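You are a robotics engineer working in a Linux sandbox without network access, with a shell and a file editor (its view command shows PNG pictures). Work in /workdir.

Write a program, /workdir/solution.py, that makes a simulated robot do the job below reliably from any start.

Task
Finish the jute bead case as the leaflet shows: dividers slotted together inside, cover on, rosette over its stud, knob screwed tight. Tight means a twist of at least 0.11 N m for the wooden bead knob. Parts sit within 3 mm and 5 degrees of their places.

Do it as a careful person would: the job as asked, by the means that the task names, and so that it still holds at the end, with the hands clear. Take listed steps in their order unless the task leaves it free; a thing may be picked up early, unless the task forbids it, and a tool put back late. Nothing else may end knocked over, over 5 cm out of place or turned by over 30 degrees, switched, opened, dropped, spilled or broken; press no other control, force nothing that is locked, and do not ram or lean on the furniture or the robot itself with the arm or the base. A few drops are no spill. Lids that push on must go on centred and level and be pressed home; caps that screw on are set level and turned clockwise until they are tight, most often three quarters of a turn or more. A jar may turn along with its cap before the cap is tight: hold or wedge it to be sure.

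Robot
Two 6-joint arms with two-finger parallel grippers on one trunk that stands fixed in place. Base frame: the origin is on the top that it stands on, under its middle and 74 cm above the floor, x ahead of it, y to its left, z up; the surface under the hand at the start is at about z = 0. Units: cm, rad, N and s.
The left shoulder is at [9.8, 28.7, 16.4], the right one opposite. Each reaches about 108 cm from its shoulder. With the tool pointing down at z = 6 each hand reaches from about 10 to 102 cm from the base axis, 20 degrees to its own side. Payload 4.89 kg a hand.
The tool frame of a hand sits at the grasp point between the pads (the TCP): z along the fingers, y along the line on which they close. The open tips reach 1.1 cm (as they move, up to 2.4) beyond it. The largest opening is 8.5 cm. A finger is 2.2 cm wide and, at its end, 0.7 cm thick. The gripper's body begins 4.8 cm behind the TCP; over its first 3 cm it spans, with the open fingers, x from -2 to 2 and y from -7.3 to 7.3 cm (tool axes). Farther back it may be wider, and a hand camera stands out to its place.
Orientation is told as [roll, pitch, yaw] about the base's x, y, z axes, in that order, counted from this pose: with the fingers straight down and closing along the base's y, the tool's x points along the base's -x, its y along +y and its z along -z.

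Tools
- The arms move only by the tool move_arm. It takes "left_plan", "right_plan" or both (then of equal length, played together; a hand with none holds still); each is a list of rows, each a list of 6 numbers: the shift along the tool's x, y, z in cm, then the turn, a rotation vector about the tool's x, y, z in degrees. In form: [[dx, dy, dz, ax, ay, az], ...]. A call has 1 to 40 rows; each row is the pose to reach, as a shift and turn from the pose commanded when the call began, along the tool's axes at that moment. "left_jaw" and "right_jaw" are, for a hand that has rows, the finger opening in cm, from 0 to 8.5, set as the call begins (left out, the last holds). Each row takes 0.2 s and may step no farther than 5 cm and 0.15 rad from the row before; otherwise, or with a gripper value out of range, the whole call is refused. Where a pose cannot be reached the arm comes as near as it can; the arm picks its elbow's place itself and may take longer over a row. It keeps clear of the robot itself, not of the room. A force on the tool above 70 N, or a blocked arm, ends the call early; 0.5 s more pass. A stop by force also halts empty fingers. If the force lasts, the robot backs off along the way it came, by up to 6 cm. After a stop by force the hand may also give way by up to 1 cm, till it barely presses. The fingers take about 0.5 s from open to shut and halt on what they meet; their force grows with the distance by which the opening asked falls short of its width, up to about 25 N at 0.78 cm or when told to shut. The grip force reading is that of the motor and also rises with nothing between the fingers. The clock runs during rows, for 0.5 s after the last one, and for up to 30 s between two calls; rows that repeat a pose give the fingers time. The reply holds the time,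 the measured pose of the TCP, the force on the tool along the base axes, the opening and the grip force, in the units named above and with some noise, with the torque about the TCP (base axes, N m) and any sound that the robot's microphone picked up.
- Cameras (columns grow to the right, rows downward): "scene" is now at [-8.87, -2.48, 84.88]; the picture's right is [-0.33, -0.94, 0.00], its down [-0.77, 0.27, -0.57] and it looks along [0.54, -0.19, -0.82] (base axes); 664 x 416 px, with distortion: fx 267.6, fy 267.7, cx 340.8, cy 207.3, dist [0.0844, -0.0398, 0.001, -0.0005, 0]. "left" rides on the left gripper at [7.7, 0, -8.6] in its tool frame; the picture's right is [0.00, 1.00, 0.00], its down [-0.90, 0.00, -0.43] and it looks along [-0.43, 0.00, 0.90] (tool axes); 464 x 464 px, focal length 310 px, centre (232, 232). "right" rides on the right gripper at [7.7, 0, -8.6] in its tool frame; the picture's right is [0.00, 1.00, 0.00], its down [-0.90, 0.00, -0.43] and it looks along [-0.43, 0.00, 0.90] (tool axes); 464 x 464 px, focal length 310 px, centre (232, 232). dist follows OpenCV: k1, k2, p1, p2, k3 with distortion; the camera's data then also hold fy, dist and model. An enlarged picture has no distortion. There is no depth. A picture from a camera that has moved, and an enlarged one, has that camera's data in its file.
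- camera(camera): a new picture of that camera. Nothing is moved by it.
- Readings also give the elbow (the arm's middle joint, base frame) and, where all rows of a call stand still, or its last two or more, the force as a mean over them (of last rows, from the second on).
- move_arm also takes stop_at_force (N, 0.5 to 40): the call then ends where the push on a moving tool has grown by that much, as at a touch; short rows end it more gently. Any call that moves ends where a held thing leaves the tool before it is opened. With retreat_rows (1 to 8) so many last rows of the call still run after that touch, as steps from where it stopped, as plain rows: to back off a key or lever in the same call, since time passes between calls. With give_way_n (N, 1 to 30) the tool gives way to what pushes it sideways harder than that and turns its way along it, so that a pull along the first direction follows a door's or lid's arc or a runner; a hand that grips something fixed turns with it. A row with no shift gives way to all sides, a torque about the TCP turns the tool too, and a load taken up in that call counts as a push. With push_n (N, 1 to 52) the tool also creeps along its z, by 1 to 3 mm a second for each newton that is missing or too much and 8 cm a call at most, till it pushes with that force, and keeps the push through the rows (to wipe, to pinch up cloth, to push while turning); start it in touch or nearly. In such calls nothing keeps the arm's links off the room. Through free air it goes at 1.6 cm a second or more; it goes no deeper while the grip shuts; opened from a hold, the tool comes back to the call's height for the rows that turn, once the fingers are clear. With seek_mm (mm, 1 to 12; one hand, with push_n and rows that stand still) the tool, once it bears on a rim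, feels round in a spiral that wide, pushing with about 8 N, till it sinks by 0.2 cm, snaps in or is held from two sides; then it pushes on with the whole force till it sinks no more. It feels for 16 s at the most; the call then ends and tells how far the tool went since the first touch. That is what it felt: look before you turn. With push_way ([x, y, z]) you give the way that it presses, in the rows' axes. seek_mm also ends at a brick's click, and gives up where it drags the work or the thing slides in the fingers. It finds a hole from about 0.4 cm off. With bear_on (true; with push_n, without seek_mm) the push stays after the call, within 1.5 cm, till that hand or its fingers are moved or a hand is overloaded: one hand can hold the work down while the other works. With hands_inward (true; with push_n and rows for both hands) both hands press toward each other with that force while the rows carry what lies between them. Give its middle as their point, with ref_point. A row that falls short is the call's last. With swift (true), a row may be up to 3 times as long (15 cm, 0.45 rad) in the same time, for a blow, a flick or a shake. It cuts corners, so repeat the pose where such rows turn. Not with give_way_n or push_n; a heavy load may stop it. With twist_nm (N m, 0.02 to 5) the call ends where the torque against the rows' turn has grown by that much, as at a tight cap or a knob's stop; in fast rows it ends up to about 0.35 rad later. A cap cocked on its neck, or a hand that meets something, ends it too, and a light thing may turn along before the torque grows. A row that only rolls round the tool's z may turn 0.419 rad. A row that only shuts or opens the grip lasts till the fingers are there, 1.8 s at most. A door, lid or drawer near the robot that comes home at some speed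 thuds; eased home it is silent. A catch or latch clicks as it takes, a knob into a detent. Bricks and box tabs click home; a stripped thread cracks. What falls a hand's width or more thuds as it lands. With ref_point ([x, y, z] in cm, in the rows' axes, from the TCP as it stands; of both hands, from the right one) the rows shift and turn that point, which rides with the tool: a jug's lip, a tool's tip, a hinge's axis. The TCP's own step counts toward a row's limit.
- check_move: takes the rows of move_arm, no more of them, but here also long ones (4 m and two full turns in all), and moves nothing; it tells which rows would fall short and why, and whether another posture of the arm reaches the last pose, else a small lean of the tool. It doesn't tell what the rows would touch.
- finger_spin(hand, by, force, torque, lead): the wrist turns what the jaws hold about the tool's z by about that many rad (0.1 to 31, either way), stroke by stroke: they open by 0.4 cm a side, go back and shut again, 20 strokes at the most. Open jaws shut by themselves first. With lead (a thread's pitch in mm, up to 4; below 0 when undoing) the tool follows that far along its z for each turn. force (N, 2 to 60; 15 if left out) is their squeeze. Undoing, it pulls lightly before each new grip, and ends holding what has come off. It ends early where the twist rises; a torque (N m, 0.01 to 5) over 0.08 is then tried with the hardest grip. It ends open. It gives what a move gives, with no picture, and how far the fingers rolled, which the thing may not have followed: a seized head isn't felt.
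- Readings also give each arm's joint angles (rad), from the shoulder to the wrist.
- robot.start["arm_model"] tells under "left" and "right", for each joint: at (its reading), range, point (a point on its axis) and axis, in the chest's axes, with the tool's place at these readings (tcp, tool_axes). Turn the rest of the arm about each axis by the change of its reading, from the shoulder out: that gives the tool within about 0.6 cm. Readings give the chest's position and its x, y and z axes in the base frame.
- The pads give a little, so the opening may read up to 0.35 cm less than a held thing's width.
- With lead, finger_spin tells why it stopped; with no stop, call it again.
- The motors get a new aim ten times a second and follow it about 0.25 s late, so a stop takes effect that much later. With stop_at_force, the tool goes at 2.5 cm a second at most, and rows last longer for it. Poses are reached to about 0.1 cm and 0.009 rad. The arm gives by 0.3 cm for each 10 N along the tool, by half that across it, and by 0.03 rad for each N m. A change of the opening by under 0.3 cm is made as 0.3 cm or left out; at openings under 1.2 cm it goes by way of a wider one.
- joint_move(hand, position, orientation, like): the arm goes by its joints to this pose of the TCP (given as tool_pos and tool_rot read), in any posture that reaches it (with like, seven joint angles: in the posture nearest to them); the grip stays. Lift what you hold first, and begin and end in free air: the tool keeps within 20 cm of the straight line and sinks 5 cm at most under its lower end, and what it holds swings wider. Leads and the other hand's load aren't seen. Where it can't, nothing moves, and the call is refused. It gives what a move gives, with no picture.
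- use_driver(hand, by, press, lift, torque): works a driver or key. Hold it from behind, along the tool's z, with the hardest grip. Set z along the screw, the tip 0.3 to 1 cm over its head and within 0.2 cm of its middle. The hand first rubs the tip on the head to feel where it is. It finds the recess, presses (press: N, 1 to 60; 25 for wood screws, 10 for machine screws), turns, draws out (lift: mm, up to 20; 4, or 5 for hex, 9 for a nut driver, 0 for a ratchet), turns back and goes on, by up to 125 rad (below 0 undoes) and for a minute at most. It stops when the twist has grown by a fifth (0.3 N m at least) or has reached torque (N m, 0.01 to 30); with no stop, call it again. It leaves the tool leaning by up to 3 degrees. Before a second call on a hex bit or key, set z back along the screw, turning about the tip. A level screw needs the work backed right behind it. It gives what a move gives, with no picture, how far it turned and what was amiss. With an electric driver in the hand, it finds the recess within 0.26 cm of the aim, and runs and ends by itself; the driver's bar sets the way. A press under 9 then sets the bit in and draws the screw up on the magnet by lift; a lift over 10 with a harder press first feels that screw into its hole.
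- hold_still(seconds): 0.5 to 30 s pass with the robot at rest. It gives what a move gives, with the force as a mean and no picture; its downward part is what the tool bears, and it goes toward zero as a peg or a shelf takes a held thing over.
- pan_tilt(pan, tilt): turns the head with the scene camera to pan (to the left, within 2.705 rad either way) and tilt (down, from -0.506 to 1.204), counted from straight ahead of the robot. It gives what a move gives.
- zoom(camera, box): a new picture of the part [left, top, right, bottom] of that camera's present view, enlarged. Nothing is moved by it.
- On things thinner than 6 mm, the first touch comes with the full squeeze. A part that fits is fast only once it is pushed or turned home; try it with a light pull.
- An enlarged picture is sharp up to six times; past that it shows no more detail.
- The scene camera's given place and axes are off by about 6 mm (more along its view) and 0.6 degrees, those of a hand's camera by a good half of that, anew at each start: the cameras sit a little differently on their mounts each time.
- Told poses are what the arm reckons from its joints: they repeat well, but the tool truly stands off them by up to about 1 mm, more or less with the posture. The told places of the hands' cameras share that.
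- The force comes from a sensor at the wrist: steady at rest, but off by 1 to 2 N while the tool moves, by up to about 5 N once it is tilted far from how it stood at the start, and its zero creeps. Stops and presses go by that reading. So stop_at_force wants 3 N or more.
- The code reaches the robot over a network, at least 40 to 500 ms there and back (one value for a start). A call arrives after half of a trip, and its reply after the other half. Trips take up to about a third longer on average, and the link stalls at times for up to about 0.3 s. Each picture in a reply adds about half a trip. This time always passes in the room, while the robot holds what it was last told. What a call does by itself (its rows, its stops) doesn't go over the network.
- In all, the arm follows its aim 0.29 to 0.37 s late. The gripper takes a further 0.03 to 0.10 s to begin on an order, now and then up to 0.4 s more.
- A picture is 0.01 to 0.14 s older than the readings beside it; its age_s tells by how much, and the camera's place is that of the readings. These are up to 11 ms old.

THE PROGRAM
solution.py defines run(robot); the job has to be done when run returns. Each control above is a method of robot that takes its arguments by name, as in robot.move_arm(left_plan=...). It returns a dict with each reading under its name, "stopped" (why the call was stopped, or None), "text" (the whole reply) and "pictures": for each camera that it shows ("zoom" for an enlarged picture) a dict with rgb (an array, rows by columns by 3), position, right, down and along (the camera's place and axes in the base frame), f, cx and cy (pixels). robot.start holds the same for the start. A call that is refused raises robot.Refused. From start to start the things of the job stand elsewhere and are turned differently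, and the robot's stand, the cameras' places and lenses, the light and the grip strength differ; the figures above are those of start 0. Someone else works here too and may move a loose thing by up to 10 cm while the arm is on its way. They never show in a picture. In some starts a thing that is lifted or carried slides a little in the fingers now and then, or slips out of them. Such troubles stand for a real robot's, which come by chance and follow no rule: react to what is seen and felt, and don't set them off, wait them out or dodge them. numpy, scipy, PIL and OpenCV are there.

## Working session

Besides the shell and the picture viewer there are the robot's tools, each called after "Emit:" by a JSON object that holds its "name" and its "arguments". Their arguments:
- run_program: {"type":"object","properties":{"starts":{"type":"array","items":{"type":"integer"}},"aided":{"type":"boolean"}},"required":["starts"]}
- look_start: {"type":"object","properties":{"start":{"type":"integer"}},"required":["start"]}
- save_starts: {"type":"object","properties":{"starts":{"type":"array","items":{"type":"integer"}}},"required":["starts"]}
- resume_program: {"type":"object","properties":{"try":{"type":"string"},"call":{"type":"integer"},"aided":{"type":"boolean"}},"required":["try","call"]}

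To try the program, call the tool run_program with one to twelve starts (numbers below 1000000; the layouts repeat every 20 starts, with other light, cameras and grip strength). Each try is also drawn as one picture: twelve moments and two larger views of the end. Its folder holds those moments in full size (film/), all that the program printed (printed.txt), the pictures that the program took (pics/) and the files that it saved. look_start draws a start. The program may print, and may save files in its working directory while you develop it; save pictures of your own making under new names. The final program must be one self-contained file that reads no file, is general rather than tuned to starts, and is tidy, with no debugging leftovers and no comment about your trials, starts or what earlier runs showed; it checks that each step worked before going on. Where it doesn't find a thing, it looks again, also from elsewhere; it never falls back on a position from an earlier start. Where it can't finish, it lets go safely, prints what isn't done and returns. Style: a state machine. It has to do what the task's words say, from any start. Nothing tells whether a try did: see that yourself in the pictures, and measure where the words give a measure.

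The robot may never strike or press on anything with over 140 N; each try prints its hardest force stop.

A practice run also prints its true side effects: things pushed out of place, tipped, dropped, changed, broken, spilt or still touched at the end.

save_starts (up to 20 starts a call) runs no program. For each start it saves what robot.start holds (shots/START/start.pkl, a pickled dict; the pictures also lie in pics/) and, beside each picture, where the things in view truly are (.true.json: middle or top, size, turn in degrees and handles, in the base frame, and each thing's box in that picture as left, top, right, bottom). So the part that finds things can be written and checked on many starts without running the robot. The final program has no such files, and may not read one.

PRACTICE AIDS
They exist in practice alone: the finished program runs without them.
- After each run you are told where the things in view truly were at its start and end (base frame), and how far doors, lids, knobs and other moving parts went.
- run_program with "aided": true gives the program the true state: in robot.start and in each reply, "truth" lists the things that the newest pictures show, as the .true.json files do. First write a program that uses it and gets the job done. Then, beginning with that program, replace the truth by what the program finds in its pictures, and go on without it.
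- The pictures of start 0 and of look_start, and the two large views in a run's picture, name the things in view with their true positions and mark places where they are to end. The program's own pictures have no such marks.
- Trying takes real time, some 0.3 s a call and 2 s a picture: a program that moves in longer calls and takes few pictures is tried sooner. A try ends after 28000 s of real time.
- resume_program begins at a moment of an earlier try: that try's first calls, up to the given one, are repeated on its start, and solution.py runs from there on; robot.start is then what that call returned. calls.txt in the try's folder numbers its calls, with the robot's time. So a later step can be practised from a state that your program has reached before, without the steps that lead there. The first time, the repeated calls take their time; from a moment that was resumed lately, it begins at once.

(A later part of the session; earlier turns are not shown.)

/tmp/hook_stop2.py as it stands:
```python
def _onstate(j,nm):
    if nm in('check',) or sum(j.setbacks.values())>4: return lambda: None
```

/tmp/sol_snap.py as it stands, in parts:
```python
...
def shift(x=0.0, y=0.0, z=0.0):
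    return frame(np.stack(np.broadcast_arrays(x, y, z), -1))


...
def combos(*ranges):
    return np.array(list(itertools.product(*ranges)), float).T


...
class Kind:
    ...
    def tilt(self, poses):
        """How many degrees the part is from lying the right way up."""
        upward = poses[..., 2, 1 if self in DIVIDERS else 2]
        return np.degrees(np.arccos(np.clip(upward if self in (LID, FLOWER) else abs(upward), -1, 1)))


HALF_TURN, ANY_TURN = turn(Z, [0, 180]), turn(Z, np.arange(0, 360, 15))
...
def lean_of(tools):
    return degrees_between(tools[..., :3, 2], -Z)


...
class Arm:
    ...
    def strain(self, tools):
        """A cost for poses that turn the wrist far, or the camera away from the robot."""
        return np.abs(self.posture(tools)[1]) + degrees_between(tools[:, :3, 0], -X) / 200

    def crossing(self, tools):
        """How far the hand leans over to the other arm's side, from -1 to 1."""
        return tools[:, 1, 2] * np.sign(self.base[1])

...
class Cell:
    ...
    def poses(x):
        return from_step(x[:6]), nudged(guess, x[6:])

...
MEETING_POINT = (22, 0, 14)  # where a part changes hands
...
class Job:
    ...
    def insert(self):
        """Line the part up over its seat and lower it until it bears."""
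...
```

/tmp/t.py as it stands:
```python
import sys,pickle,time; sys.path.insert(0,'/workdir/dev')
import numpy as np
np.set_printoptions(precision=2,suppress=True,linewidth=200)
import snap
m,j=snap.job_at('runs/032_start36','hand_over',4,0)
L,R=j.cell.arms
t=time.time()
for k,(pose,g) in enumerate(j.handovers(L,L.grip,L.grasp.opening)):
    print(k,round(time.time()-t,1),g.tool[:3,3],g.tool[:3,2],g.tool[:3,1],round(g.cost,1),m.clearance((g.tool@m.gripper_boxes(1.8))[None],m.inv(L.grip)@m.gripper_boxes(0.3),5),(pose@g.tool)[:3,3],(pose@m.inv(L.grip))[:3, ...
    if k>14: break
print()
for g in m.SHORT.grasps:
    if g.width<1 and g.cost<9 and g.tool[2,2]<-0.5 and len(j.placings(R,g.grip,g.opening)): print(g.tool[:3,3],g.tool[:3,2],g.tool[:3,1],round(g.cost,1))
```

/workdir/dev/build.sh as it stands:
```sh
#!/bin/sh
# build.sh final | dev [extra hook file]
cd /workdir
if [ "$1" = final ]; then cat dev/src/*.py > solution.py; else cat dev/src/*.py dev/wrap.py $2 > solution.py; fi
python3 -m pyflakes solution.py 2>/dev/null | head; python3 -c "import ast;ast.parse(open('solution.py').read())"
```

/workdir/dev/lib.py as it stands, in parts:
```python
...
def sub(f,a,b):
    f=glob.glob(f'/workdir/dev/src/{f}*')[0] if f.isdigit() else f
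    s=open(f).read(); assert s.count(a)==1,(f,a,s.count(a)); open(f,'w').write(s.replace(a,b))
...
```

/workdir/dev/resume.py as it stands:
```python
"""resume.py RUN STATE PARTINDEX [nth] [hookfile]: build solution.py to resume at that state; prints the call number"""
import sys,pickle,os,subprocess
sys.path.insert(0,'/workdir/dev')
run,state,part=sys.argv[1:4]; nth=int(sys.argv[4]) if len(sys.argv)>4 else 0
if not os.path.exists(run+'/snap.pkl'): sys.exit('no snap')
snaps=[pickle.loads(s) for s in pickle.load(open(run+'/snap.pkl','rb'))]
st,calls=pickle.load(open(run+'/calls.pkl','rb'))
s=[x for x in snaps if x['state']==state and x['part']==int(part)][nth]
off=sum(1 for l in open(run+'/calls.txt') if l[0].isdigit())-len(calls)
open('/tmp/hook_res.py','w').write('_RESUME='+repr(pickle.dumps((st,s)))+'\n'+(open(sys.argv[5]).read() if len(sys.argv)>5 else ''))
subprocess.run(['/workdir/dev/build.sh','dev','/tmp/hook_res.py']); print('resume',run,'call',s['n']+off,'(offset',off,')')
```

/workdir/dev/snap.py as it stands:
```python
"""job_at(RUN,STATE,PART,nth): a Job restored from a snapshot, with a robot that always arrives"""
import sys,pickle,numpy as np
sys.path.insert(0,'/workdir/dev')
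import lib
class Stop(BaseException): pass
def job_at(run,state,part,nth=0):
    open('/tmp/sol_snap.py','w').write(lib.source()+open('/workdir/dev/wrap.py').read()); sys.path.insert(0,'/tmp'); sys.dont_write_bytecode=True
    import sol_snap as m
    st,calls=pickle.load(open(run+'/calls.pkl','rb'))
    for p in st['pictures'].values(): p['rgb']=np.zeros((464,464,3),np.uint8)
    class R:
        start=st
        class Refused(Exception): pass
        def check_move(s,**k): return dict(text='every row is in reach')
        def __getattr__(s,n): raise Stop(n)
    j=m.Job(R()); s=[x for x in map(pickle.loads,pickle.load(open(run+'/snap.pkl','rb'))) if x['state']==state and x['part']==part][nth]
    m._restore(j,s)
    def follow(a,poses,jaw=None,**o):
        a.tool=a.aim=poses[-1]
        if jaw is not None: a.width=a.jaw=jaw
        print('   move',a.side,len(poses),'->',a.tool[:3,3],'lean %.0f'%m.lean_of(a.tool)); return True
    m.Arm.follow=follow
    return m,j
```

```bash
cd /workdir && cat > /tmp/e.py <<'E'
import sys; sys.path.insert(0,'dev')
from lib import sub,between
sub('70','MEETING_POINT = (22, 0, 14)  # where a part changes hands','MEETING_POINTS = shift(*combos((22, 28, 34), (0,), (14, 20)))  # where a part may change hands')
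sub('70','if (apart[index] < 0.4 or','if (apart[index] < 1.6 or')
sub('70','poses = shift(*MEETING_POINT) @ ANY_TURN @ upright','poses = np.concatenate(MEETING_POINTS[:, None] @ ANY_TURN @ upright)')
sub('70','''            costs = 8 * giver.crossing(giving) + giver.strain(giving) + taker.strain(taking)
''','''            costs = (8 * giver.crossing(giving) + giver.strain(giving) + taker.strain(taking)
                     + poses[:, 2, 3] / 10 - np.maximum(room, 0))
''')
E
python3 /tmp/e.py; sed -i 's/^for g in m.SHORT.grasps:/for g in []:/' /tmp/t.py; echo 'print(j.hand_over().__name__, j.grasp.tool[:3,3])' >> /tmp/t.py; python3 /tmp/t.py; grep -l hand_over runs/*/log.txt
```

```text
0 1.0 [-0.2   0.    2.82] [ 0.21 -0.   -0.98] [0. 1. 0.] 1.5 [3.12] [35.28 -2.27 15.1 ] [31.88  3.63 18.65]
1 1.0 [-0.2   0.    2.82] [ 0.21 -0.   -0.98] [-0. -1. -0.] 1.5 [3.12] [27.97 -2.61 15.1 ] [27.98  4.2  18.65]
2 1.1 [3.2  0.   2.82] [ 0.21 -0.   -0.98] [0. 1. 0.] 4.9 [5.] [35.85 -3.22 11.89] [31.88  3.63 18.65]
3 1.1 [3.2  0.   2.82] [ 0.21 -0.   -0.98] [-0. -1. -0.] 4.9 [5.] [33.99 -3.71 11.89] [33.98  4.2  18.65]
4 1.1 [3.3  0.   2.82] [ 0.21 -0.   -0.98] [-0. -1. -0.] 5.0 [5.] [34.   -3.74 11.79] [33.98  4.2  18.65]
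5 1.2 [3.3  0.   2.82] [ 0.21 -0.   -0.98] [0. 1. 0.] 5.0 [5.] [35.87 -3.25 11.79] [31.88  3.63 18.65]

   move right 15 -> [ 36.  -35.7  33. ] lean 0
   move left 18 -> [31.88  3.63 18.65] lean 59
   move right 20 -> [37.37 -6.01 17.68] lean 59
close [-0.2   0.    2.82]
runs/015_start7/log.txt
runs/015_start9/log.txt
runs/020_start4/log.txt
runs/022_start14/log.txt
runs/024_start14/log.txt
runs/024_start15/log.txt
runs/024_start23/log.txt
runs/024_start28/log.txt
runs/024_start29/log.txt
runs/026_start34/log.txt
runs/026_start37/log.txt
runs/032_start36/log.txt
```

```bash
cd /workdir && cat > /tmp/e.py <<'E'
import sys; sys.path.insert(0,'dev')
from lib import sub,between
sub('70','''        tools = tools[np.argsort(part.kind.tilt(tools @ arm.grip) / 10 + lean_of(tools) / 30
                                 + arm.strain(tools))]
''','''        poses = tools @ arm.grip
        tools = tools[np.argsort(part.kind.tilt(poses) / 10 + poses[:, 2, 3] + lean_of(tools) / 30
                                 + arm.strain(tools))]
''')
E
python3 /tmp/e.py; python3 dev/resume.py runs/026_start36 reach 4 1 /tmp/hook_stop2.py
```

```text
resume runs/026_start36 call 227 (offset 0 )
```

Emit:
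{"name": "resume_program", "arguments": {"try": "runs/026_start36", "call": 227, "aided": true}}

```text
start 36: the program ran to its end; ended at 530 s after 56 calls; force stops 0; side effects: none; picture: runs/033_start36/film.png
truly, at the start (base frame, cm): long card divider middle [32.5, 4.0, 2.8], turned 0.0 degrees; long card divider middle [32.5, 9.5, 2.8], turned 0.0 degrees; short card divider middle [32.5, 15.0, 2.8], turned 0.0 degrees; short card divider middle [32.5, 20.5, 2.8], turned 0.0 degrees; short card divider middle [32.5, 26.0, 2.8], turned 0.0 degrees; bead case cover middle [34.1, -25.7, 3.2], turned -178.0 degrees; wooden bead knob middle [38.1, -42.1, 1.9], turned 92.0 degrees; bead case leaflet middle [58.8, -15.7, 13.3], turned -90.0 degrees; jute bead case middle [32.5, -9.5, 3.5], turned -90.0 degrees; project board middle [32.5, -9.5, 1.4], turned -90.0 degrees
truly, at the end (base frame, cm): long card divider middle [34.3, -9.4, 3.3], turned -90.0 degrees; long card divider middle [30.9, -9.4, 3.3], turned -90.0 degrees; short card divider middle [32.5, -13.2, 3.3], turned 0.0 degrees; short card divider middle [32.5, -9.4, 3.3], turned 0.0 degrees; short card divider middle [32.6, -5.7, 3.3], turned 0.0 degrees; bead case cover middle [34.1, -25.6, 3.2], turned -178.0 degrees; pierced rosette middle [24.8, -44.7, 1.4], turned 87.0 degrees; wooden bead knob middle [38.1, -42.0, 1.9], turned 92.0 degrees; jute bead case middle [32.5, -9.4, 3.5], turned -90.0 degrees; project board middle [32.5, -9.4, 1.4], turned -90.0 degrees; bead case leaflet middle [58.8, -15.7, 13.3], turned -90.0 degrees
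setbacks 1 | [check] short divider #56 t=529.8 cpu=22
```

```bash
cd /workdir && dev/build.sh dev && cat dev/log.sh && du -sh runs && df -h . | tail -1
```

```text
#!/bin/sh
sed -e 's/stopped in row \([0-9]*\) ([a-z]* hand): the force on the tool changed by.*/touch r\1/' -e 's/stopped in row [0-9]* ([a-z]* hand): the held thing left.*/LEFT TOOL/' -e 's/  */ /g' -e 's/\[ /[/g' -e 's/ \]/]/g' -e 's/ true tilt/ T/' -e 's/ cpu=[0-9]*//' -e 's/move_arm //' "$1/log.txt" | grep -v 'measure jute' | awk '/^\[/{printf "%s%s ", (p?"":""), $1; p=1; next}{print; p=0}' | cut -c1-${W:-190}
294M	runs
/dev/vda        252G  2.2G   79G   3% /
```

Emit:
{"name": "run_program", "arguments": {"starts": [42,43,44,45,46,47,48,49,50,51,52,53], "aided": true}}

```text
start 42: the program ran to its end; ended at 686 s after 290 calls; force stops 0; side effects: none; picture: runs/034_start42/film.png
truly, at the start (base frame, cm): long card divider middle [32.5, 9.0, 2.8], turned 0.0 degrees; long card divider middle [32.5, 14.5, 2.8], turned 0.0 degrees; short card divider middle [32.5, 20.0, 2.8], turned 0.0 degrees; short card divider middle [32.5, 25.5, 2.8], turned 0.0 degrees; short card divider middle [32.5, 31.0, 2.8], turned 0.0 degrees; bead case cover middle [32.5, -26.0, 3.2], turned -90.0 degrees; pierced rosette middle [21.3, -38.6, 1.3], turned -51.0 degrees; wooden bead knob middle [19.1, -29.5, 1.1], turned 86.0 degrees; bead case leaflet middle [59.3, -6.5, 13.3], turned -100.0 degrees; jute bead case middle [32.5, -4.5, 3.5], turned -90.0 degrees; project board middle [32.5, -4.5, 1.4], turned -90.0 degrees
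truly, at the end (base frame, cm): long card divider middle [34.2, -4.5, 3.3], turned -90.0 degrees; long card divider middle [30.8, -4.5, 3.3], turned -90.0 degrees; short card divider middle [32.5, -8.3, 3.3], turned 1.0 degrees; short card divider middle [32.5, -4.5, 3.3], turned 1.0 degrees; short card divider middle [32.5, -0.7, 3.3], turned 1.0 degrees; bead case cover middle [32.5, -4.6, 7.7], turned -89.0 degrees; pierced rosette middle [32.5, -4.5, 8.3], turned -115.0 degrees; wooden bead knob middle [32.5, -4.6, 9.8], turned 75.0 degrees; jute bead case middle [32.5, -4.5, 3.5], turned -89.0 degrees; bead case leaflet middle [59.3, -6.5, 13.3], turned -100.0 degrees; light switch rocker middle [73.5, -57.0, 45.3], turned to 7.0 degrees (shut -7.0, open 7.0)
truly, parts that move: light switch rocker turns from -7 (shut) to 7 (open) degrees: 7 at the start, 7 to 7 on the way, 7 at the end
setbacks 1 | The bead case is finished.

start 43: the program ran to its end; ended at 755 s after 350 calls; force stops 0; side effects: none; picture: runs/034_start43/film.png
truly, at the start (base frame, cm): long card divider middle [32.5, 14.0, 2.8], turned 0.0 degrees; long card divider middle [32.5, 19.5, 2.8], turned 0.0 degrees; short card divider middle [32.5, 25.0, 2.8], turned 0.0 degrees; short card divider middle [32.5, 30.5, 2.8], turned 0.0 degrees; short card divider middle [32.5, 36.0, 2.8], turned 0.0 degrees; bead case cover middle [34.3, -19.8, 3.2], turned 76.0 degrees; pierced rosette middle [12.5, -25.4, 0.5], turned 142.0 degrees; wooden bead knob middle [44.7, -32.8, 1.4], turned -113.0 degrees; bead case leaflet middle [58.4, 0.7, 13.3], turned -98.0 degrees; jute bead case middle [32.5, 0.5, 3.5], turned -90.0 degrees; project board middle [32.5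, 0.5, 1.4], turned -90.0 degrees
truly, at the end (base frame, cm): long card divider middle [34.1, 0.4, 3.3], turned -90.0 degrees; long card divider middle [30.7, 0.5, 3.3], turned -90.0 degrees; short card divider middle [32.3, -3.4, 3.3], turned -1.0 degrees; short card divider middle [32.4, 0.4, 3.3], turned -1.0 degrees; short card divider middle [32.4, 4.2, 3.3], turned -1.0 degrees; bead case cover middle [32.4, 0.5, 7.7], turned 90.0 degrees; pierced rosette middle [32.3, 0.4, 8.3], turned 124.0 degrees; wooden bead knob middle [32.4, 0.5, 9.8], turned -91.0 degrees; light switch rocker middle [73.5, -52.0, 45.3], turned to 7.0 degrees (shut -7.0, open 7.0)
truly, parts that move: light switch rocker turns from -7 (shut) to 7 (open) degrees: 7 at the start, 7 to 7 on the way, 7 at the end
setbacks 1 | The bead case is finished.

start 44: the program ran to its end; ended at 663 s after 294 calls; force stops 0; side effects: none; picture: runs/034_start44/film.png
truly, at the start (base frame, cm): long card divider middle [27.5, 19.0, 2.8], turned 0.0 degrees; long card divider middle [27.5, 24.5, 2.8], turned 0.0 degrees; short card divider middle [27.5, 30.0, 2.8], turned 0.0 degrees; short card divider middle [27.5, 35.5, 2.8], turned 0.0 degrees; short card divider middle [27.5, 41.0, 2.8], turned 0.0 degrees; bead case cover middle [31.4, -15.3, 3.2], turned 2.0 degrees; pierced rosette middle [17.1, -29.6, 1.4], turned -71.0 degrees; wooden bead knob middle [35.8, -29.2, 1.9], turned 99.0 degrees; bead case leaflet middle [51.4, 6.7, 13.3], turned -90.0 degrees; jute bead case middle [27.5, 5.5, 3.5], turned -90.0 degrees; project board middle [27.5, 5.5, 1.4], turned -90.0 degrees
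truly, at the end (base frame, cm): long card divider middle [29.2, 5.5, 3.3], turned -90.0 degrees; long card divider middle [25.8, 5.4, 3.3], turned -90.0 degrees; short card divider middle [27.5, 1.6, 3.3], turned 1.0 degrees; short card divider middle [27.5, 5.4, 3.3], turned 1.0 degrees; short card divider middle [27.5, 9.2, 3.3], turned 1.0 degrees; bead case cover middle [27.5, 5.4, 7.7], turned 90.0 degrees; pierced rosette middle [27.5, 5.5, 8.3], turned -121.0 degrees; wooden bead knob middle [27.5, 5.4, 9.8], turned 26.0 degrees; light switch rocker middle [68.5, -47.0, 45.3], turned to 7.0 degrees (shut -7.0, open 7.0); bead case leaflet middle [51.4, 6.7, 13.3], turned -90.0 degrees; jute bead case middle [27.5, 5.5, 3.5], turned -90.0 degrees; project board middle [27.5, 5.5, 1.4], turned -90.0 degrees
truly, parts that move: light switch rocker turns from -7 (shut) to 7 (open) degrees: 7 at the start, 7 to 7 on the way, 7 at the end
setbacks 1 | The bead case is finished.

start 45: the program ran to its end; ended at 784 s after 340 calls; force stops 0; side effects: none; picture: runs/034_start45/film.png
truly, at the start (base frame, cm): long card divider middle [32.5, 14.0, 2.8], turned 0.0 degrees; long card divider middle [32.5, 19.5, 2.8], turned 0.0 degrees; short card divider middle [32.5, 25.0, 2.8], turned 0.0 degrees; short card divider middle [32.5, 30.5, 2.8], turned 0.0 degrees; short card divider middle [32.5, 36.0, 2.8], turned 0.0 degrees; bead case cover middle [32.5, -21.0, 3.2], turned -90.0 degrees; pierced rosette middle [21.6, -36.2, 1.4], turned -119.0 degrees; wooden bead knob middle [42.5, -22.4, 1.9], turned 145.0 degrees; bead case leaflet middle [59.0, -10.1, 13.3], turned -88.0 degrees; jute bead case middle [32.5, 0.5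, 3.5], turned -90.0 degrees; project board middle [32.5, 0.5, 1.4], turned -90.0 degrees
truly, at the end (base frame, cm): long card divider middle [34.2, 0.4, 3.3], turned -91.0 degrees; long card divider middle [30.8, 0.4, 3.3], turned -91.0 degrees; short card divider middle [32.5, -3.4, 3.3], turned 1.0 degrees; short card divider middle [32.5, 0.4, 3.3], turned 0.0 degrees; short card divider middle [32.5, 4.2, 3.3], turned 0.0 degrees; bead case cover middle [32.5, 0.4, 7.7], turned -90.0 degrees; pierced rosette middle [32.5, 0.4, 8.3], turned -133.0 degrees; wooden bead knob middle [32.5, 0.4, 9.8], turned 73.0 degrees; bead case leaflet middle [59.0, -10.1, 13.3], turned -88.0 degrees; light switch rocker middle [73.5, -52.0, 45.3], turned to 7.0 degrees (shut -7.0, open 7.0)
truly, parts that move: light switch rocker turns from -7 (shut) to 7 (open) degrees: 7 at the start, 7 to 7 on the way, 7 at the end
setbacks 2 | The bead case is finished.

start 46: the program ran to its end; ended at 729 s after 352 calls; force stops 0; side effects: none; picture: runs/034_start46/film.png
truly, at the start (base frame, cm): long card divider middle [32.5, 4.0, 2.8], turned 0.0 degrees; long card divider middle [32.5, 9.5, 2.8], turned 0.0 degrees; short card divider middle [32.5, 15.0, 2.8], turned 0.0 degrees; short card divider middle [32.5, 20.5, 2.8], turned 0.0 degrees; short card divider middle [32.5, 26.0, 2.8], turned 0.0 degrees; bead case cover middle [36.8, -28.8, 3.2], turned -45.0 degrees; pierced rosette middle [22.6, -36.5, 1.4], turned -91.0 degrees; wooden bead knob middle [42.9, -46.8, 1.9], turned -156.0 degrees; bead case leaflet middle [59.8, -5.0, 13.3], turned -89.0 degrees; jute bead case middle [32.5, -9.5, 3.5], turned -90.0 degrees; project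 board middle [32.5, -9.5, 1.4], turned -90.0 degrees
truly, at the end (base frame, cm): long card divider middle [34.2, -9.4, 3.3], turned -90.0 degrees; long card divider middle [30.8, -9.6, 3.3], turned -90.0 degrees; short card divider middle [32.5, -13.4, 3.3], turned 3.0 degrees; short card divider middle [32.5, -9.5, 3.3], turned 3.0 degrees; short card divider middle [32.5, -5.7, 3.3], turned 2.0 degrees; bead case cover middle [32.5, -9.5, 7.7], turned -89.0 degrees; pierced rosette middle [32.5, -9.5, 8.3], turned -97.0 degrees; wooden bead knob middle [32.5, -9.5, 9.8], turned 133.0 degrees; jute bead case middle [32.5, -9.5, 3.5], turned -89.0 degrees; project board middle [32.5, -9.5, 1.4], turned -90.0 degrees
setbacks 3 | The bead case is finished.

start 47: the program ran to its end; ended at 632 s after 279 calls; force stops 0; side effects: none; picture: runs/034_start47/film.png
truly, at the start (base frame, cm): long card divider middle [32.5, 9.0, 2.8], turned 0.0 degrees; long card divider middle [32.5, 14.5, 2.8], turned 0.0 degrees; short card divider middle [32.5, 20.0, 2.8], turned 0.0 degrees; short card divider middle [32.5, 25.5, 2.8], turned 0.0 degrees; short card divider middle [32.5, 31.0, 2.8], turned 0.0 degrees; bead case cover middle [38.1, -23.9, 3.2], turned -81.0 degrees; pierced rosette middle [21.8, -36.6, 1.4], turned 131.0 degrees; wooden bead knob middle [40.2, -46.0, 1.1], turned -177.0 degrees; bead case leaflet middle [59.9, 6.0, 13.3], turned -94.0 degrees; jute bead case middle [32.5, -4.5, 3.5], turned -90.0 degrees; project board middle [32.5, -4.5, 1.4], turned -90.0 degrees
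truly, at the end (base frame, cm): long card divider middle [34.2, -4.4, 3.3], turned -90.0 degrees; long card divider middle [30.8, -4.4, 3.3], turned -90.0 degrees; short card divider middle [32.5, -8.3, 3.3], turned 0.0 degrees; short card divider middle [32.5, -4.5, 3.3], turned 0.0 degrees; short card divider middle [32.5, -0.6, 3.3], turned 0.0 degrees; bead case cover middle [32.5, -4.4, 7.7], turned -89.0 degrees; pierced rosette middle [32.5, -4.3, 8.3], turned 114.0 degrees; wooden bead knob middle [32.5, -4.4, 9.8], turned 173.0 degrees; jute bead case middle [32.5, -4.5, 3.5], turned -90.0 degrees
setbacks 0 | The bead case is finished.

start 48: the program ran to its end; ended at 794 s after 352 calls; force stops 0; side effects: none; picture: runs/034_start48/film.png
truly, at the start (base frame, cm): long card divider middle [32.5, 14.0, 2.8], turned 0.0 degrees; long card divider middle [32.5, 19.5, 2.8], turned 0.0 degrees; short card divider middle [32.5, 25.0, 2.8], turned 0.0 degrees; short card divider middle [32.5, 30.5, 2.8], turned 0.0 degrees; short card divider middle [32.5, 36.0, 2.8], turned 0.0 degrees; bead case cover middle [36.5, -20.4, 3.2], turned -63.0 degrees; pierced rosette middle [20.7, -38.2, 1.1], turned 170.0 degrees; wooden bead knob middle [19.2, -19.7, 1.1], turned 82.0 degrees; bead case leaflet middle [59.8, -4.4, 13.3], turned -90.0 degrees; jute bead case middle [32.5, 0.5, 3.5], turned -90.0 degrees; project board middle [32.5, 0.5, 1.4], turned -90.0 degrees
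truly, at the end (base frame, cm): long card divider middle [34.2, 0.6, 3.3], turned -90.0 degrees; long card divider middle [30.8, 0.6, 3.3], turned -90.0 degrees; short card divider middle [32.4, -3.2, 3.3], turned 0.0 degrees; short card divider middle [32.4, 0.6, 3.3], turned 0.0 degrees; short card divider middle [32.5, 4.4, 3.3], turned 0.0 degrees; bead case cover middle [32.5, 0.5, 7.7], turned -90.0 degrees; pierced rosette middle [32.5, 0.5, 8.3], turned 118.0 degrees; wooden bead knob middle [32.5, 0.5, 9.8], turned 125.0 degrees
setbacks 3 | The bead case is finished.

start 49: the program ran to its end; ended at 657 s after 301 calls; force stops 0; side effects: none; picture: runs/034_start49/film.png
truly, at the start (base frame, cm): long card divider middle [32.5, 14.0, 2.8], turned 0.0 degrees; long card divider middle [32.5, 19.5, 2.8], turned 0.0 degrees; short card divider middle [32.5, 25.0, 2.8], turned 0.0 degrees; short card divider middle [32.5, 30.5, 2.8], turned 0.0 degrees; short card divider middle [32.5, 36.0, 2.8], turned 0.0 degrees; bead case cover middle [36.7, -19.7, 3.2], turned -109.0 degrees; pierced rosette middle [22.6, -31.3, 1.4], turned 119.0 degrees; wooden bead knob middle [36.7, -32.1, 1.9], turned 66.0 degrees; bead case leaflet middle [59.3, -8.1, 13.3], turned -90.0 degrees; jute bead case middle [32.5, 0.5, 3.5], turned -90.0 degrees; project board middle [32.5, 0.5, 1.4], turned -90.0 degrees
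truly, at the end (base frame, cm): long card divider middle [34.1, 0.4, 3.3], turned -91.0 degrees; long card divider middle [30.8, 0.4, 3.3], turned -91.0 degrees; short card divider middle [32.4, -3.3, 3.3], turned -1.0 degrees; short card divider middle [32.4, 0.4, 3.3], turned -1.0 degrees; short card divider middle [32.5, 4.2, 3.3], turned -1.0 degrees; bead case cover middle [32.5, 0.4, 7.7], turned -90.0 degrees; pierced rosette middle [32.5, 0.4, 8.3], turned 110.0 degrees; wooden bead knob middle [32.5, 0.4, 9.8], turned 78.0 degrees; bead case leaflet middle [59.3, -8.1, 13.3], turned -90.0 degrees
setbacks 1 | The bead case is finished.

start 50: the program ran to its end; ended at 667 s after 312 calls; force stops 0; side effects: none; picture: runs/034_start50/film.png
truly, at the start (base frame, cm): long card divider middle [32.5, 4.0, 2.8], turned 0.0 degrees; long card divider middle [32.5, 9.5, 2.8], turned 0.0 degrees; short card divider middle [32.5, 15.0, 2.8], turned 0.0 degrees; short card divider middle [32.5, 20.5, 2.8], turned 0.0 degrees; short card divider middle [32.5, 26.0, 2.8], turned 0.0 degrees; bead case cover middle [32.5, -31.0, 3.2], turned -90.0 degrees; pierced rosette middle [31.3, -49.3, 1.1], turned 96.0 degrees; wooden bead knob middle [38.5, -43.3, 1.9], turned -77.0 degrees; bead case leaflet middle [58.6, -15.1, 13.3], turned -95.0 degrees; jute bead case middle [32.5, -9.5, 3.5], turned -90.0 degrees; project board middle [32.5, -9.5, 1.4], turned -90.0 degrees
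truly, at the end (base frame, cm): long card divider middle [34.2, -9.4, 3.3], turned -90.0 degrees; long card divider middle [30.8, -9.5, 3.3], turned -90.0 degrees; short card divider middle [32.5, -13.3, 3.3], turned 0.0 degrees; short card divider middle [32.5, -9.5, 3.3], turned 0.0 degrees; short card divider middle [32.5, -5.6, 3.3], turned 1.0 degrees; bead case cover middle [32.5, -9.5, 7.7], turned -89.0 degrees; pierced rosette middle [32.6, -9.5, 8.3], turned -168.0 degrees; wooden bead knob middle [32.5, -9.5, 9.8], turned -57.0 degrees; bead case leaflet middle [58.6, -15.1, 13.3], turned -95.0 degrees; jute bead case middle [32.5, -9.5, 3.5], turned -89.0 degrees; project board middle [32.5, -9.6, 1.4], turned -90.0 degrees
setbacks 1 | The bead case is finished.

start 51: the program ran to its end; ended at 669 s after 281 calls; force stops 0; side effects: none; picture: runs/034_start51/film.png
truly, at the start (base frame, cm): long card divider middle [32.5, 14.0, 2.8], turned 0.0 degrees; long card divider middle [32.5, 19.5, 2.8], turned 0.0 degrees; short card divider middle [32.5, 25.0, 2.8], turned 0.0 degrees; short card divider middle [32.5, 30.5, 2.8], turned 0.0 degrees; short card divider middle [32.5, 36.0, 2.8], turned 0.0 degrees; bead case cover middle [30.7, -19.1, 3.2], turned 71.0 degrees; pierced rosette middle [14.9, -27.3, 0.5], turned -15.0 degrees; wooden bead knob middle [42.4, -30.8, 1.9], turned -40.0 degrees; bead case leaflet middle [58.9, 10.2, 13.3], turned -90.0 degrees; jute bead case middle [32.5, 0.5, 3.5], turned -90.0 degrees; project board middle [32.5, 0.5, 1.4], turned -90.0 degrees
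truly, at the end (base frame, cm): long card divider middle [34.2, 0.5, 3.3], turned -90.0 degrees; long card divider middle [30.8, 0.5, 3.3], turned -90.0 degrees; short card divider middle [32.5, -3.3, 3.3], turned -1.0 degrees; short card divider middle [32.5, 0.5, 3.3], turned -1.0 degrees; short card divider middle [32.5, 4.3, 3.3], turned 0.0 degrees; bead case cover middle [32.5, 0.5, 7.7], turned 90.0 degrees; pierced rosette middle [32.6, 0.5, 8.3], turned -66.0 degrees; wooden bead knob middle [32.5, 0.5, 9.8], turned -74.0 degrees; bead case leaflet middle [58.9, 10.2, 13.3], turned -90.0 degrees; light switch rocker middle [73.5, -52.0, 45.3], turned to 7.0 degrees (shut -7.0, open 7.0)
truly, parts that move: light switch rocker turns from -7 (shut) to 7 (open) degrees: 7 at the start, 7 to 7 on the way, 7 at the end
setbacks 0 | The bead case is finished.

start 52: the program ran to its end; ended at 1378 s after 506 calls; force stops 0; side effects: none; picture: runs/034_start52/film.png
truly, at the start (base frame, cm): long card divider middle [32.5, 14.0, 2.8], turned 0.0 degrees; long card divider middle [32.5, 19.5, 2.8], turned 0.0 degrees; short card divider middle [32.5, 25.0, 2.8], turned 0.0 degrees; short card divider middle [32.5, 30.5, 2.8], turned 0.0 degrees; short card divider middle [32.5, 36.0, 2.8], turned 0.0 degrees; bead case cover middle [32.5, -21.0, 3.2], turned -90.0 degrees; pierced rosette middle [21.9, -35.3, 1.4], turned -76.0 degrees; wooden bead knob middle [44.6, -26.2, 1.4], turned 128.0 degrees; bead case leaflet middle [60.2, 6.1, 13.3], turned -83.0 degrees; jute bead case middle [32.5, 0.5, 3.5], turned -90.0 degrees; project board middle [32.5, 0.5, 1.4], turned -90.0 degrees
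truly, at the end (base frame, cm): long card divider middle [34.2, 0.5, 3.3], turned -90.0 degrees; long card divider middle [30.8, 0.6, 3.3], turned -90.0 degrees; short card divider middle [32.5, -3.2, 3.3], turned 0.0 degrees; short card divider middle [32.5, 0.5, 3.3], turned -2.0 degrees; short card divider middle [32.5, 4.3, 3.3], turned -2.0 degrees; bead case cover middle [32.5, 0.6, 7.7], turned -89.0 degrees; pierced rosette middle [32.6, 0.5, 8.3], turned -99.0 degrees; wooden bead knob middle [32.5, 0.6, 9.8], turned 34.0 degrees
setbacks 2 | The bead case is finished.

start 53: the program ran to its end; ended at 1173 s after 553 calls; force stops 0; side effects: none; picture: runs/034_start53/film.png
truly, at the start (base frame, cm): long card divider middle [32.5, 9.0, 2.8], turned 0.0 degrees; long card divider middle [32.5, 14.5, 2.8], turned 0.0 degrees; short card divider middle [32.5, 20.0, 2.8], turned 0.0 degrees; short card divider middle [32.5, 25.5, 2.8], turned 0.0 degrees; short card divider middle [32.5, 31.0, 2.8], turned 0.0 degrees; bead case cover middle [32.5, -26.0, 3.2], turned -90.0 degrees; pierced rosette middle [22.9, -39.5, 1.4], turned -134.0 degrees; wooden bead knob middle [21.9, -29.4, 1.9], turned 147.0 degrees; bead case leaflet middle [58.3, 8.7, 13.3], turned -83.0 degrees; jute bead case middle [32.5, -4.5, 3.5], turned -90.0 degrees; project board middle [32.5, -4.5, 1.4], turned -90.0 degrees
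truly, at the end (base frame, cm): long card divider middle [34.2, -4.6, 3.3], turned -90.0 degrees; long card divider middle [30.8, -4.6, 3.3], turned -90.0 degrees; short card divider middle [32.6, -8.4, 3.3], turned -179.0 degrees; short card divider middle [32.5, -4.6, 3.3], turned 1.0 degrees; short card divider middle [32.5, -0.8, 3.3], turned 1.0 degrees; bead case cover middle [32.6, -4.6, 7.7], turned -89.0 degrees; pierced rosette middle [32.6, -4.6, 8.3], turned -147.0 degrees; wooden bead knob middle [32.6, -4.6, 9.8], turned 103.0 degrees; bead case leaflet middle [58.3, 8.7, 13.3], turned -83.0 degrees; jute bead case middle [32.6, -4.6, 3.5], turned -90.0 degrees
setbacks 8 | The bead case is finished.
```

```bash
cd /workdir && for s in 42 43 44 45 46 48 49 50 52 53; do echo "$s: $(grep Setback runs/034_start$s/log.txt | sed 's/Setback: the //' | tr '\n' ';')"; done; W=170 dev/log.sh runs/034_start52 | awk '/Setback/&&!p{p=1} p' | cut -c1-170 | head -60
```

```text
42: knob is not seen in its place;
43: knob has left its place;
44: short divider stuck 2.6 cm over its seat;
45: long divider slipped out of the left hand;cover is no longer where it was seen;
46: long divider slipped out of the left hand;long divider slipped out of the left hand;short divider slipped out of the left hand;
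48: long divider slipped out of the left hand;long divider slipped out of the left hand;short divider slipped out of the left hand;
49: long divider slipped out of the left hand;
50: knob is not seen in its place;
52: rosette has left its place;fingers did not get hold of the knob;
53: long divider slipped out of the left hand;short divider slipped out of the left hand;short divider slipped out of the left hand;fingers did not get hold of the short divider;short divider slipped out of the left hand;short divider slipped out of the left hand;short divider slipped out of the left hand;cover is not seen in its place;
Setback: the rosette has left its place
[find]  #294 f70 spot [5, 2, 2, 2, 1, 1] rosette x2 sup 0.59 st 0.42 [20 1]/[38 32] UNSEEN sc 5 [35.6 20.33 2.95] tilt 60.6 yaw 4.3 ERR [3.1 19.83 -5.35] T 0 yaw -100
 #300 f71 spot [15, 12, 8, 2, 2, 1] rosette x2 sup 0.83 st 0.00 [28 11]/[38 52] sc 15 [31.37 19.35 3.96] tilt 100.1 yaw -3.6 ERR [-1.13 18.85 -4.34] T 0 yaw -100
 #304 check left hand would fall short: row 9, 10, 11 (row 9: the arm would meet the robot's body; short by 0.4 cm and 0.0
 #307 f72 spot [2, 2, 0, 0, 0, -1] rosette x2 sup 0.45 st 0.18 [3 13]/[25 41] UNSEEN sc 3 [30.62 13.08 2.52] tilt 43.0 yaw 7.2 ERR [-1.88 12.58 -5.78] T 0 yaw -100
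[search]  #316 f73 spot [5, 2, 0, -2, -3, -4] rosette x3 sup 0.45 st 0.31 [4 0 27]/[55 21 55] UNSEEN sc 5 [32.67 37.13 3.22] tilt 39.0 yaw 3.3 ERR [0.17 36.63 -5.08] T 0 
 #325 f74 spot [0, 0, 0, 0, 0, 0] rosette x3 sup 0.22 st 0.00 [2 0 0]/[8 0 0] UNSEEN sc 0 [24.53 41.03 1.55] tilt 92.0 yaw -89.8 ERR [-7.97 40.53 -6.75] T 0 yaw -100
 #334 f75 spot [12, 6, 5, 2, 0, 0] rosette x3 sup 0.90 st 0.33 [0 23 0]/[11 39 0] sc 13 [25.27 7.55 4.95] tilt 74.7 yaw 29.1 ERR [-7.23 7.05 -3.35] T 0 yaw -100
 #340 f76 spot [10, 9, 7, 3, 2, 2] rosette x2 sup 0.71 st 0.02 [19 10]/[50 29] sc 10 [28.84 5.51 8.23] tilt 123.2 yaw 145.1 ERR [-3.66 5.01 -0.07] T 0 yaw -100
 #346 f77 spot [9, 8, 4, 4, 3, 2] rosette x2 sup 0.85 st 0.33 [0 20]/[9 37] sc 9 [31.28 0.82 12.96] tilt 93.6 yaw 11.3 ERR [-1.22 0.32 4.66] T 0 yaw -100
 #352 f78 spot [11, 8, 8, 7, 6, 6] rosette x2 sup 0.71 st 0.00 [23 19]/[59 57] sc 12 [32.69 -4.79 8.42] tilt 141.0 yaw -9.9 ERR [0.19 -5.29 0.12] T 0 yaw -100
[make_way] [find]  #356 f79 spot [55, 15, 11, 7, 3, 1] knob x2 sup 1.03 st 0.00 [42 40]/[59 59] sc 55 [32.53 0.48 9.78] tilt 0.2 yaw 88.2 ERR [0.03 -0.12 -0.02] T 0 yaw 1
[unscrew]  #360 finger_spin left [32.59, 0.46, 11.8] F [-0.2, -1.0, -0.3] w 3.52 fingers rolled: -14.486 | strokes: 6
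 #361 finger_spin left [32.62, 0.51, 12.18] F [-0.6, -0.6, 0.2] w 3.52 fingers rolled: -12.566 | strokes: 5
 #362 finger_spin left [32.68, 0.51, 12.92] F [-0.1, -1.2, -1.4] w 2.28 it has come off its thread and is still held fingers rolled: -12.566 | strokes: 5 | stopped: it ha
[set_down]  #367 left [28.02, -24.01, 3.86] F [-0.4, -0.9, 0.9] w 2.28 touch r7
[review]  #375 f80 review cover x2 sup 0.99 st 0.00 [124 101]/[235 187] sc 118 [32.68 0.49 7.68] tilt 0.0 yaw 90.3 ERR [-0.02 -0.11 -0.02] T 0 yaw -90
 #375 f81 review cover x2 sup 1.06 st 0.00 [133 109]/[234 188] sc 135 [32.53 0.44 7.69] tilt 0.4 yaw 90.3 ERR [-0.17 -0.16 -0.01] T 0 yaw -90
[find]  #381 f82 spot [15, 7, 6, 5, 5, 4] rosette x2 sup 0.84 st 0.00 [19 24]/[38 60] sc 15 [32.63 0.34 8.5] tilt 0.7 yaw 2.9 ERR [-0.07 -0.16 0.1] T 0 yaw -100
 #387 f83 spot [4, 4, 3, 2, 1, 1] rosette x2 sup 0.47 st 0.00 [11 17]/[57 56] UNSEEN sc 5 [31.28 1.36 9.82] tilt 64.9 yaw 9.0 ERR [-1.42 0.86 1.42] T 0 yaw -100
[search]  #396 f84 spot [7, 7, 3, 2, 1, 0] rosette x3 sup 0.51 st 0.22 [22 15 3]/[84 41 23] UNSEEN sc 8 [32.8 -0.65 8.88] tilt 26.3 yaw -1.9 ERR [0.1 -1.15 0.48] T 0 yaw 
 #404 f85 spot [4, 4, 1, 1, 0, 0] rosette x2 sup 0.51 st 0.00 [16 14]/[55 55] UNSEEN sc 5 [31.8 0.29 9.75] tilt 81.7 yaw -32.7 ERR [-0.9 -0.21 1.35] T 0 yaw -100
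 #407 f86 spot [0, -1, -2, -3, -3, -5] rosette x3 sup 0.56 st 0.18 [20 18 17]/[67 60 60] UNSEEN sc 1 [32.84 0.16 9.26] tilt 139.1 yaw 44.8 ERR [0.14 -0.34 0.86] T 0 yaw -
 #410 check left hand would fall short: row 16, 17, 18, 19, 20 (row 16: joint 6 at its end (1 is at the shoulder); short b
 #413 check left hand would fall short: row 16, 17, 18, 19 (row 16: joint 6 at its end (1 is at the shoulder); short by 0.
 #416 f87 spot [20, 9, 7, 7, 5, 4] rosette x4 sup 0.65 st 0.04 [28 32 25 24]/[84 80 81 81] sc 21 [32.59 0.39 8.46] tilt 0.6 yaw -4.0 ERR [-0.11 -0.11 0.06] T 0 yaw -100
The rosette is seen 1.3 mm and 0.6 degrees from its place.
[find]  #422 f88 spot [48, 27, 22, 18] knob x2 sup 0.99 st 0.06 [35 46]/[59 62] sc 49 [27.9 -23.89 1.96] tilt 178.5 yaw 142.6 ERR [-0.1 0.01 0.06] T 0 yaw 48
[reach] [close]  #425 f89 close knob x1 sup 1.29 st 0.00 [52]/[59] sc 32 [27.94 -23.95 1.96] tilt 178.5 yaw -179.6 ERR [-0.06 -0.05 0.06] T 0 yaw 48
Setback: the fingers did not get hold of the knob
[find]  #434 f90 spot [17, 17, 10, 8] knob x2 sup 1.03 st 0.00 [0 26]/[0 37] sc 17 [26.67 -31.02 1.58] tilt 88.9 yaw -73.3 ERR [0.17 -0.62 -0.32] T 0 yaw 58
 #440 f91 spot [65, 29] knob x2 sup 1.19 st 0.03 [53 45]/[61 59] sc 66 [26.44 -30.39 1.97] tilt 0.3 yaw -0.8 ERR [-0.06 0.01 0.07] T 0 yaw 58
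[reach]  #441 check right hand would fall short: row 12 (row 12: the arm would meet the robot's body; short by 0.4 cm and 0.0 rad;
 #442 check right hand would fall short: row 13 (row 13: the arm would meet the robot's body; short by 0.4 cm and 0.0 rad;
 #443 check right hand would fall short: row 12 (row 12: the arm would meet the robot's body; short by 0.4 cm and 0.0 rad;
 #444 check right hand would fall short: row 14 (row 14: the arm would meet the robot's body; short by 0.4 cm and 0.0 rad;
 #445 check right hand would fall short: row 12 (row 12: the arm would meet the robot's body; short by 0.4 cm and 0.0 rad;
 #446 check right hand would fall short: row 15 (row 15: the arm would meet the robot's body; short by 0.4 cm and 0.0 rad;
 #447 check right hand would fall short: row 12 (row 12: the arm would meet the robot's body; short by 0.4 cm and 0.0 rad;
 #448 check right hand would fall short: row 16 (row 16: the arm would meet the robot's body; short by 0.4 cm and 0.0 rad;
 #449 check right hand would fall short: row 13 (row 13: the arm would meet the robot's body; short by 0.4 cm and 0.0 rad;
 #450 check right hand would fall short: row 17 (row 17: the arm would meet the robot's body; short by 0.4 cm and 0.0 rad;
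 #451 check right hand would fall short: row 14 (row 14: the arm would meet the robot's body; short by 0.4 cm and 0.0 rad;
 #452 check right hand would fall short: row 18 (row 18: the arm would meet the robot's body; short by 0.4 cm and 0.0 rad;
 #453 check right hand would fall short: row 15 (row 15: the arm would meet the robot's body; short by 0.4 cm and 0.0 rad;
 #454 check right hand would fall short: row 19 (row 19: the arm would meet the robot's body; short by 0.4 cm and 0.0 rad;
 #455 check right hand would fall short: row 16 (row 16: the arm would meet the robot's body; short by 0.4 cm and 0.0 rad;
 #456 check right hand would fall short: row 20 (row 20: the arm would meet the robot's body; short by 0.4 cm and 0.0 rad;
 #457 check right hand would fall short: row 17 (row 17: the arm would meet the robot's body; short by 0.4 cm and 0.0 rad;
 #458 check right hand would fall short: row 21 (row 21: the arm would meet the robot's body; short by 0.4 cm and 0.0 rad;
 #459 check right hand would fall short: row 18 (row 18: the arm would meet the robot's body; short by 0.4 cm and 0.0 rad;
 #460 check right hand would fall short: row 22 (row 22: the arm would meet the robot's body; short by 0.4 cm and 0.0 rad;
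[close]  #463 f92 close knob x1 sup 1.33 st 0.07 [53]/[58] sc 33 [26.46 -30.44 1.97] tilt 0.3 yaw -172.4 ERR [-0.04 -0.04 0.07] T 0 yaw 58
[carry_over] [align]  #476 f93 measure stud x1 sup 1.10 st 0.00 [22]/[33] sc 14 [32.63 0.54 7.69] tilt 0.0 yaw 90.0 ERR [-0.07 -0.06 -0.01] T 0 yaw -90
 #476 f94 measure knob x2 sup 1.08 st 0.00 [37 20]/[54 24] sc 38 [34.51 -0.11 12.21] tilt 0.3 yaw -179.7 ERR [0.01 -0.01 0.01] T 1 yaw 51
 #476 f95 measure knob x2 sup 0.55 st 0.03 [24 22]/[59 65] UNSEEN sc 19 [32.7 0.42 10.56] tilt 30.8 yaw -178.7 ERR [-1.8 0.52 -1.64] T 1 yaw 51
[insert]  #478 right [33.09, 0.46, 12.2] F [0.5, 0.1, 1.3] w 2.32 touch r12
[release] [check]  #482 f96 check knob x2 sup 0.87 st 0.00 [56 18]/[67 58] sc 45 [32.73 0.54 10.43] tilt 0.4 yaw -179.7 ERR [0.03 -0.06 0.03] T 0 yaw 52
 #482 f97 check knob x2 sup 0.87 st 0.00 [56 18]/[67 58] sc 45 [32.73 0.54 10.43] tilt 0.4 yaw -179.7 ERR [0.03 -0.06 0.03] T 0 yaw 52
[screw]  #488 finger_spin left [32.61, 0.48, 11.85] F [-0.9, 0.0, -0.2] w 3.6 fingers rolled: 19.024 | strokes: 7
```

```bash
cd /workdir && W=175 dev/log.sh runs/034_start52 | grep -E 'cast|rosette|review' | head -18; cat dev/replay.py; python3 dev/replay.py runs/034_start52 69 82
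```

```text
 cast [0. 0.13 0.03]
 cast [0. 0.07 0.02]
 #40 f5 spot [69, 57, 29, 26, 23, 21] rosette x2 sup 1.08 st 0.00 [42 59]/[86 94] sc 69 [21.8 -35.35 1.24] tilt 7.4 yaw 1.7 ERR [-0.1 -0.05 -0.16] T 0 yaw -76
[find]  #205 f49 spot [68, 40, 38, 29, 23, 18] rosette x2 sup 1.21 st 0.00 [70 50]/[99 92] sc 68 [21.79 -35.28 1.52] tilt 2.7 yaw 1.1 ERR [-0.11 0.02 0.12] T 0 yaw -76
[close]  #209 f50 close rosette x1 sup 1.33 st 0.00 [69]/[100] sc 39 [21.87 -35.31 1.52] tilt 2.8 yaw -20.7 ERR [-0.03 -0.01 0.12] T 0 yaw -76
 #220 f52 measure rosette x2 sup 1.11 st 0.03 [57 37]/[96 68] sc 45 [35.5 -0.37 11.56] tilt 2.1 yaw -44.6 ERR [-0. -0.07 0.06] T 2 yaw -99
 #220 f53 measure rosette x2 sup 1.11 st 0.00 [57 38]/[96 69] sc 46 [35.5 -0.39 11.57] tilt 2.0 yaw -44.6 ERR [-0. -0.09 0.07] T 2 yaw -99
[release] [check]  #227 f54 check rosette x2 sup 0.55 st 0.06 [12 20]/[47 64] UNSEEN sc 3 [32.51 0.63 7.29] tilt 1.5 yaw -45.2 ERR [0.11 -0.07 -1.11] T 0 yaw -98
 #227 f55 check rosette x2 sup 0.69 st 0.02 [24 38]/[80 91] sc 12 [32.48 0.54 8.38] tilt 0.7 yaw -45.2 ERR [0.08 -0.16 -0.02] T 0 yaw -98
The rosette is seen 1.3 mm and 0.7 degrees from its place.
[review]  #276 f64 review cover x2 sup 0.91 st 0.00 [97 93]/[203 181] sc 87 [32.54 0.45 7.68] tilt 0.0 yaw 90.2 ERR [0.04 -0.15 -0.02] T 0 yaw -90
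 #276 f65 review cover x2 sup 1.03 st 0.00 [116 98]/[203 183] sc 111 [32.52 0.43 7.69] tilt 0.3 yaw 90.1 ERR [0.02 -0.17 -0.01] T 0 yaw -90
 #276 f66 review rosette x2 sup 0.47 st 0.04 [3 13]/[32 35] UNSEEN sc 1 [32.57 0.41 8.33] tilt 0.0 yaw -45.2 ERR [0.07 -0.09 0.03] T 0 yaw -100
 #282 f67 spot [4, 4, 4, 3, 1, 1] rosette x2 sup 0.58 st 0.09 [11 22]/[58 53] UNSEEN sc 5 [31.54 1.98 8.9] tilt 171.2 yaw -161.1 ERR [-0.96 1.48 0.6] T 0 yaw -100
 #285 f68 spot [3, 2, 0, 0, -1, -1] rosette x3 sup 0.55 st 0.10 [9 20 13]/[48 52 42] UNSEEN sc 3 [31.87 1.5 8.54] tilt 171.1 yaw -166.3 ERR [-0.63 1. 0.24] T 0 yaw -100
 #288 f69 spot [11, 5, 4, 2, 1, 1] rosette x4 sup 1.58 st 0.00 [0 0 0 15]/[0 0 0 19] sc 11 [30.31 17.79 3.54] tilt 36.0 yaw 1.1 ERR [-2.19 17.29 -4.76] T 0 yaw -100
Setback: the rosette has left its place
[find]  #294 f70 spot [5, 2, 2, 2, 1, 1] rosette x2 sup 0.59 st 0.42 [20 1]/[38 32] UNSEEN sc 5 [35.6 20.33 2.95] tilt 60.6 yaw 4.3 ERR [3.1 19.83 -5.35] T 0 yaw -100
"""replay.py RUN [--cur] [fit numbers to draw...]; replays a recorded run, saving chosen fits to /tmp/fit_N.pkl and pics/a.png"""
import re,sys,os,glob,pickle,types,numpy as np,cv2
sys.path.insert(0,'/workdir/dev')
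import lib
class End(BaseException): pass
class Fake:
    class Refused(Exception): pass
    def __init__(s,run):
        s.run=run; st,s.calls=pickle.load(open(run+'/calls.pkl','rb')); s.n=0; s.files=sorted((f for f in glob.glob(run+'/pics/*.png') if re.match(r'\d+_(left|right|zoom|scene).png',os.path.basename(f)) and not os.path.basename(f).startswith('000')),key=lambda f:int(os.path.basename(f).split('_')[0])); s.start=s.fill(st,0)
    def fill(s,r,n):
        r=dict(r); r['pictures']={c:dict(p,rgb=cv2.imread(s.files.pop(0))[...,::-1].copy() if n else np.zeros((464,464,3),np.uint8)) for c,p in r.get('pictures',{}).items()}; return r
    def __getattr__(s,name):
        def call(**kw):
            if s.n>=len(s.calls) or s.calls[s.n][0]!=name: print('REPLAY ENDS at',s.n,name); raise End
            r=s.calls[s.n][2]; s.n+=1
            if isinstance(r,str): raise s.Refused(r)
            return s.fill(r,s.n)
        return call
def replay(run,cur=False,onfit=None,onstate=None):
    run=os.path.abspath(run)
    src=lib.source()+open('/workdir/dev/wrap.py').read() if cur else open(run+'/solution.py').read()
    tmp='/tmp/rp%d'%os.getpid(); os.makedirs(tmp,exist_ok=True); open(tmp+'/sol_rp.py','w').write(src); sys.path.insert(0,tmp); sys.modules.pop('sol_rp',None); sys.dont_write_bytecode=True
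    import sol_rp as m
    if onfit: m._onfit=onfit
    if onstate:
        old=getattr(m,'_onstate',None); m._onstate=lambda j,n: onstate(j,n) or (old and old(j,n))
    cwd=os.getcwd(); os.chdir(tmp)
    try: m.run(Fake(run))
    except End: pass
    finally: os.chdir(cwd)
    return m
if __name__=='__main__':
    want=[int(a) for a in sys.argv[2:] if a.isdigit()]; ims=[]
    def onfit(i,tag,shape,shots,f):
        if i in want:
            for s in shots:
                im=lib.overlay(s,[(shape,f.pose)] if f else []); cv2.putText(im,f'f{i} {tag}',(3,14),0,.5,(255,255,0)); ims.append(im)
            if i==max(want): raise End
    replay(sys.argv[1],'--cur' in sys.argv,onfit)
    if ims: lib.save(ims,'pics/a.png',4)
```

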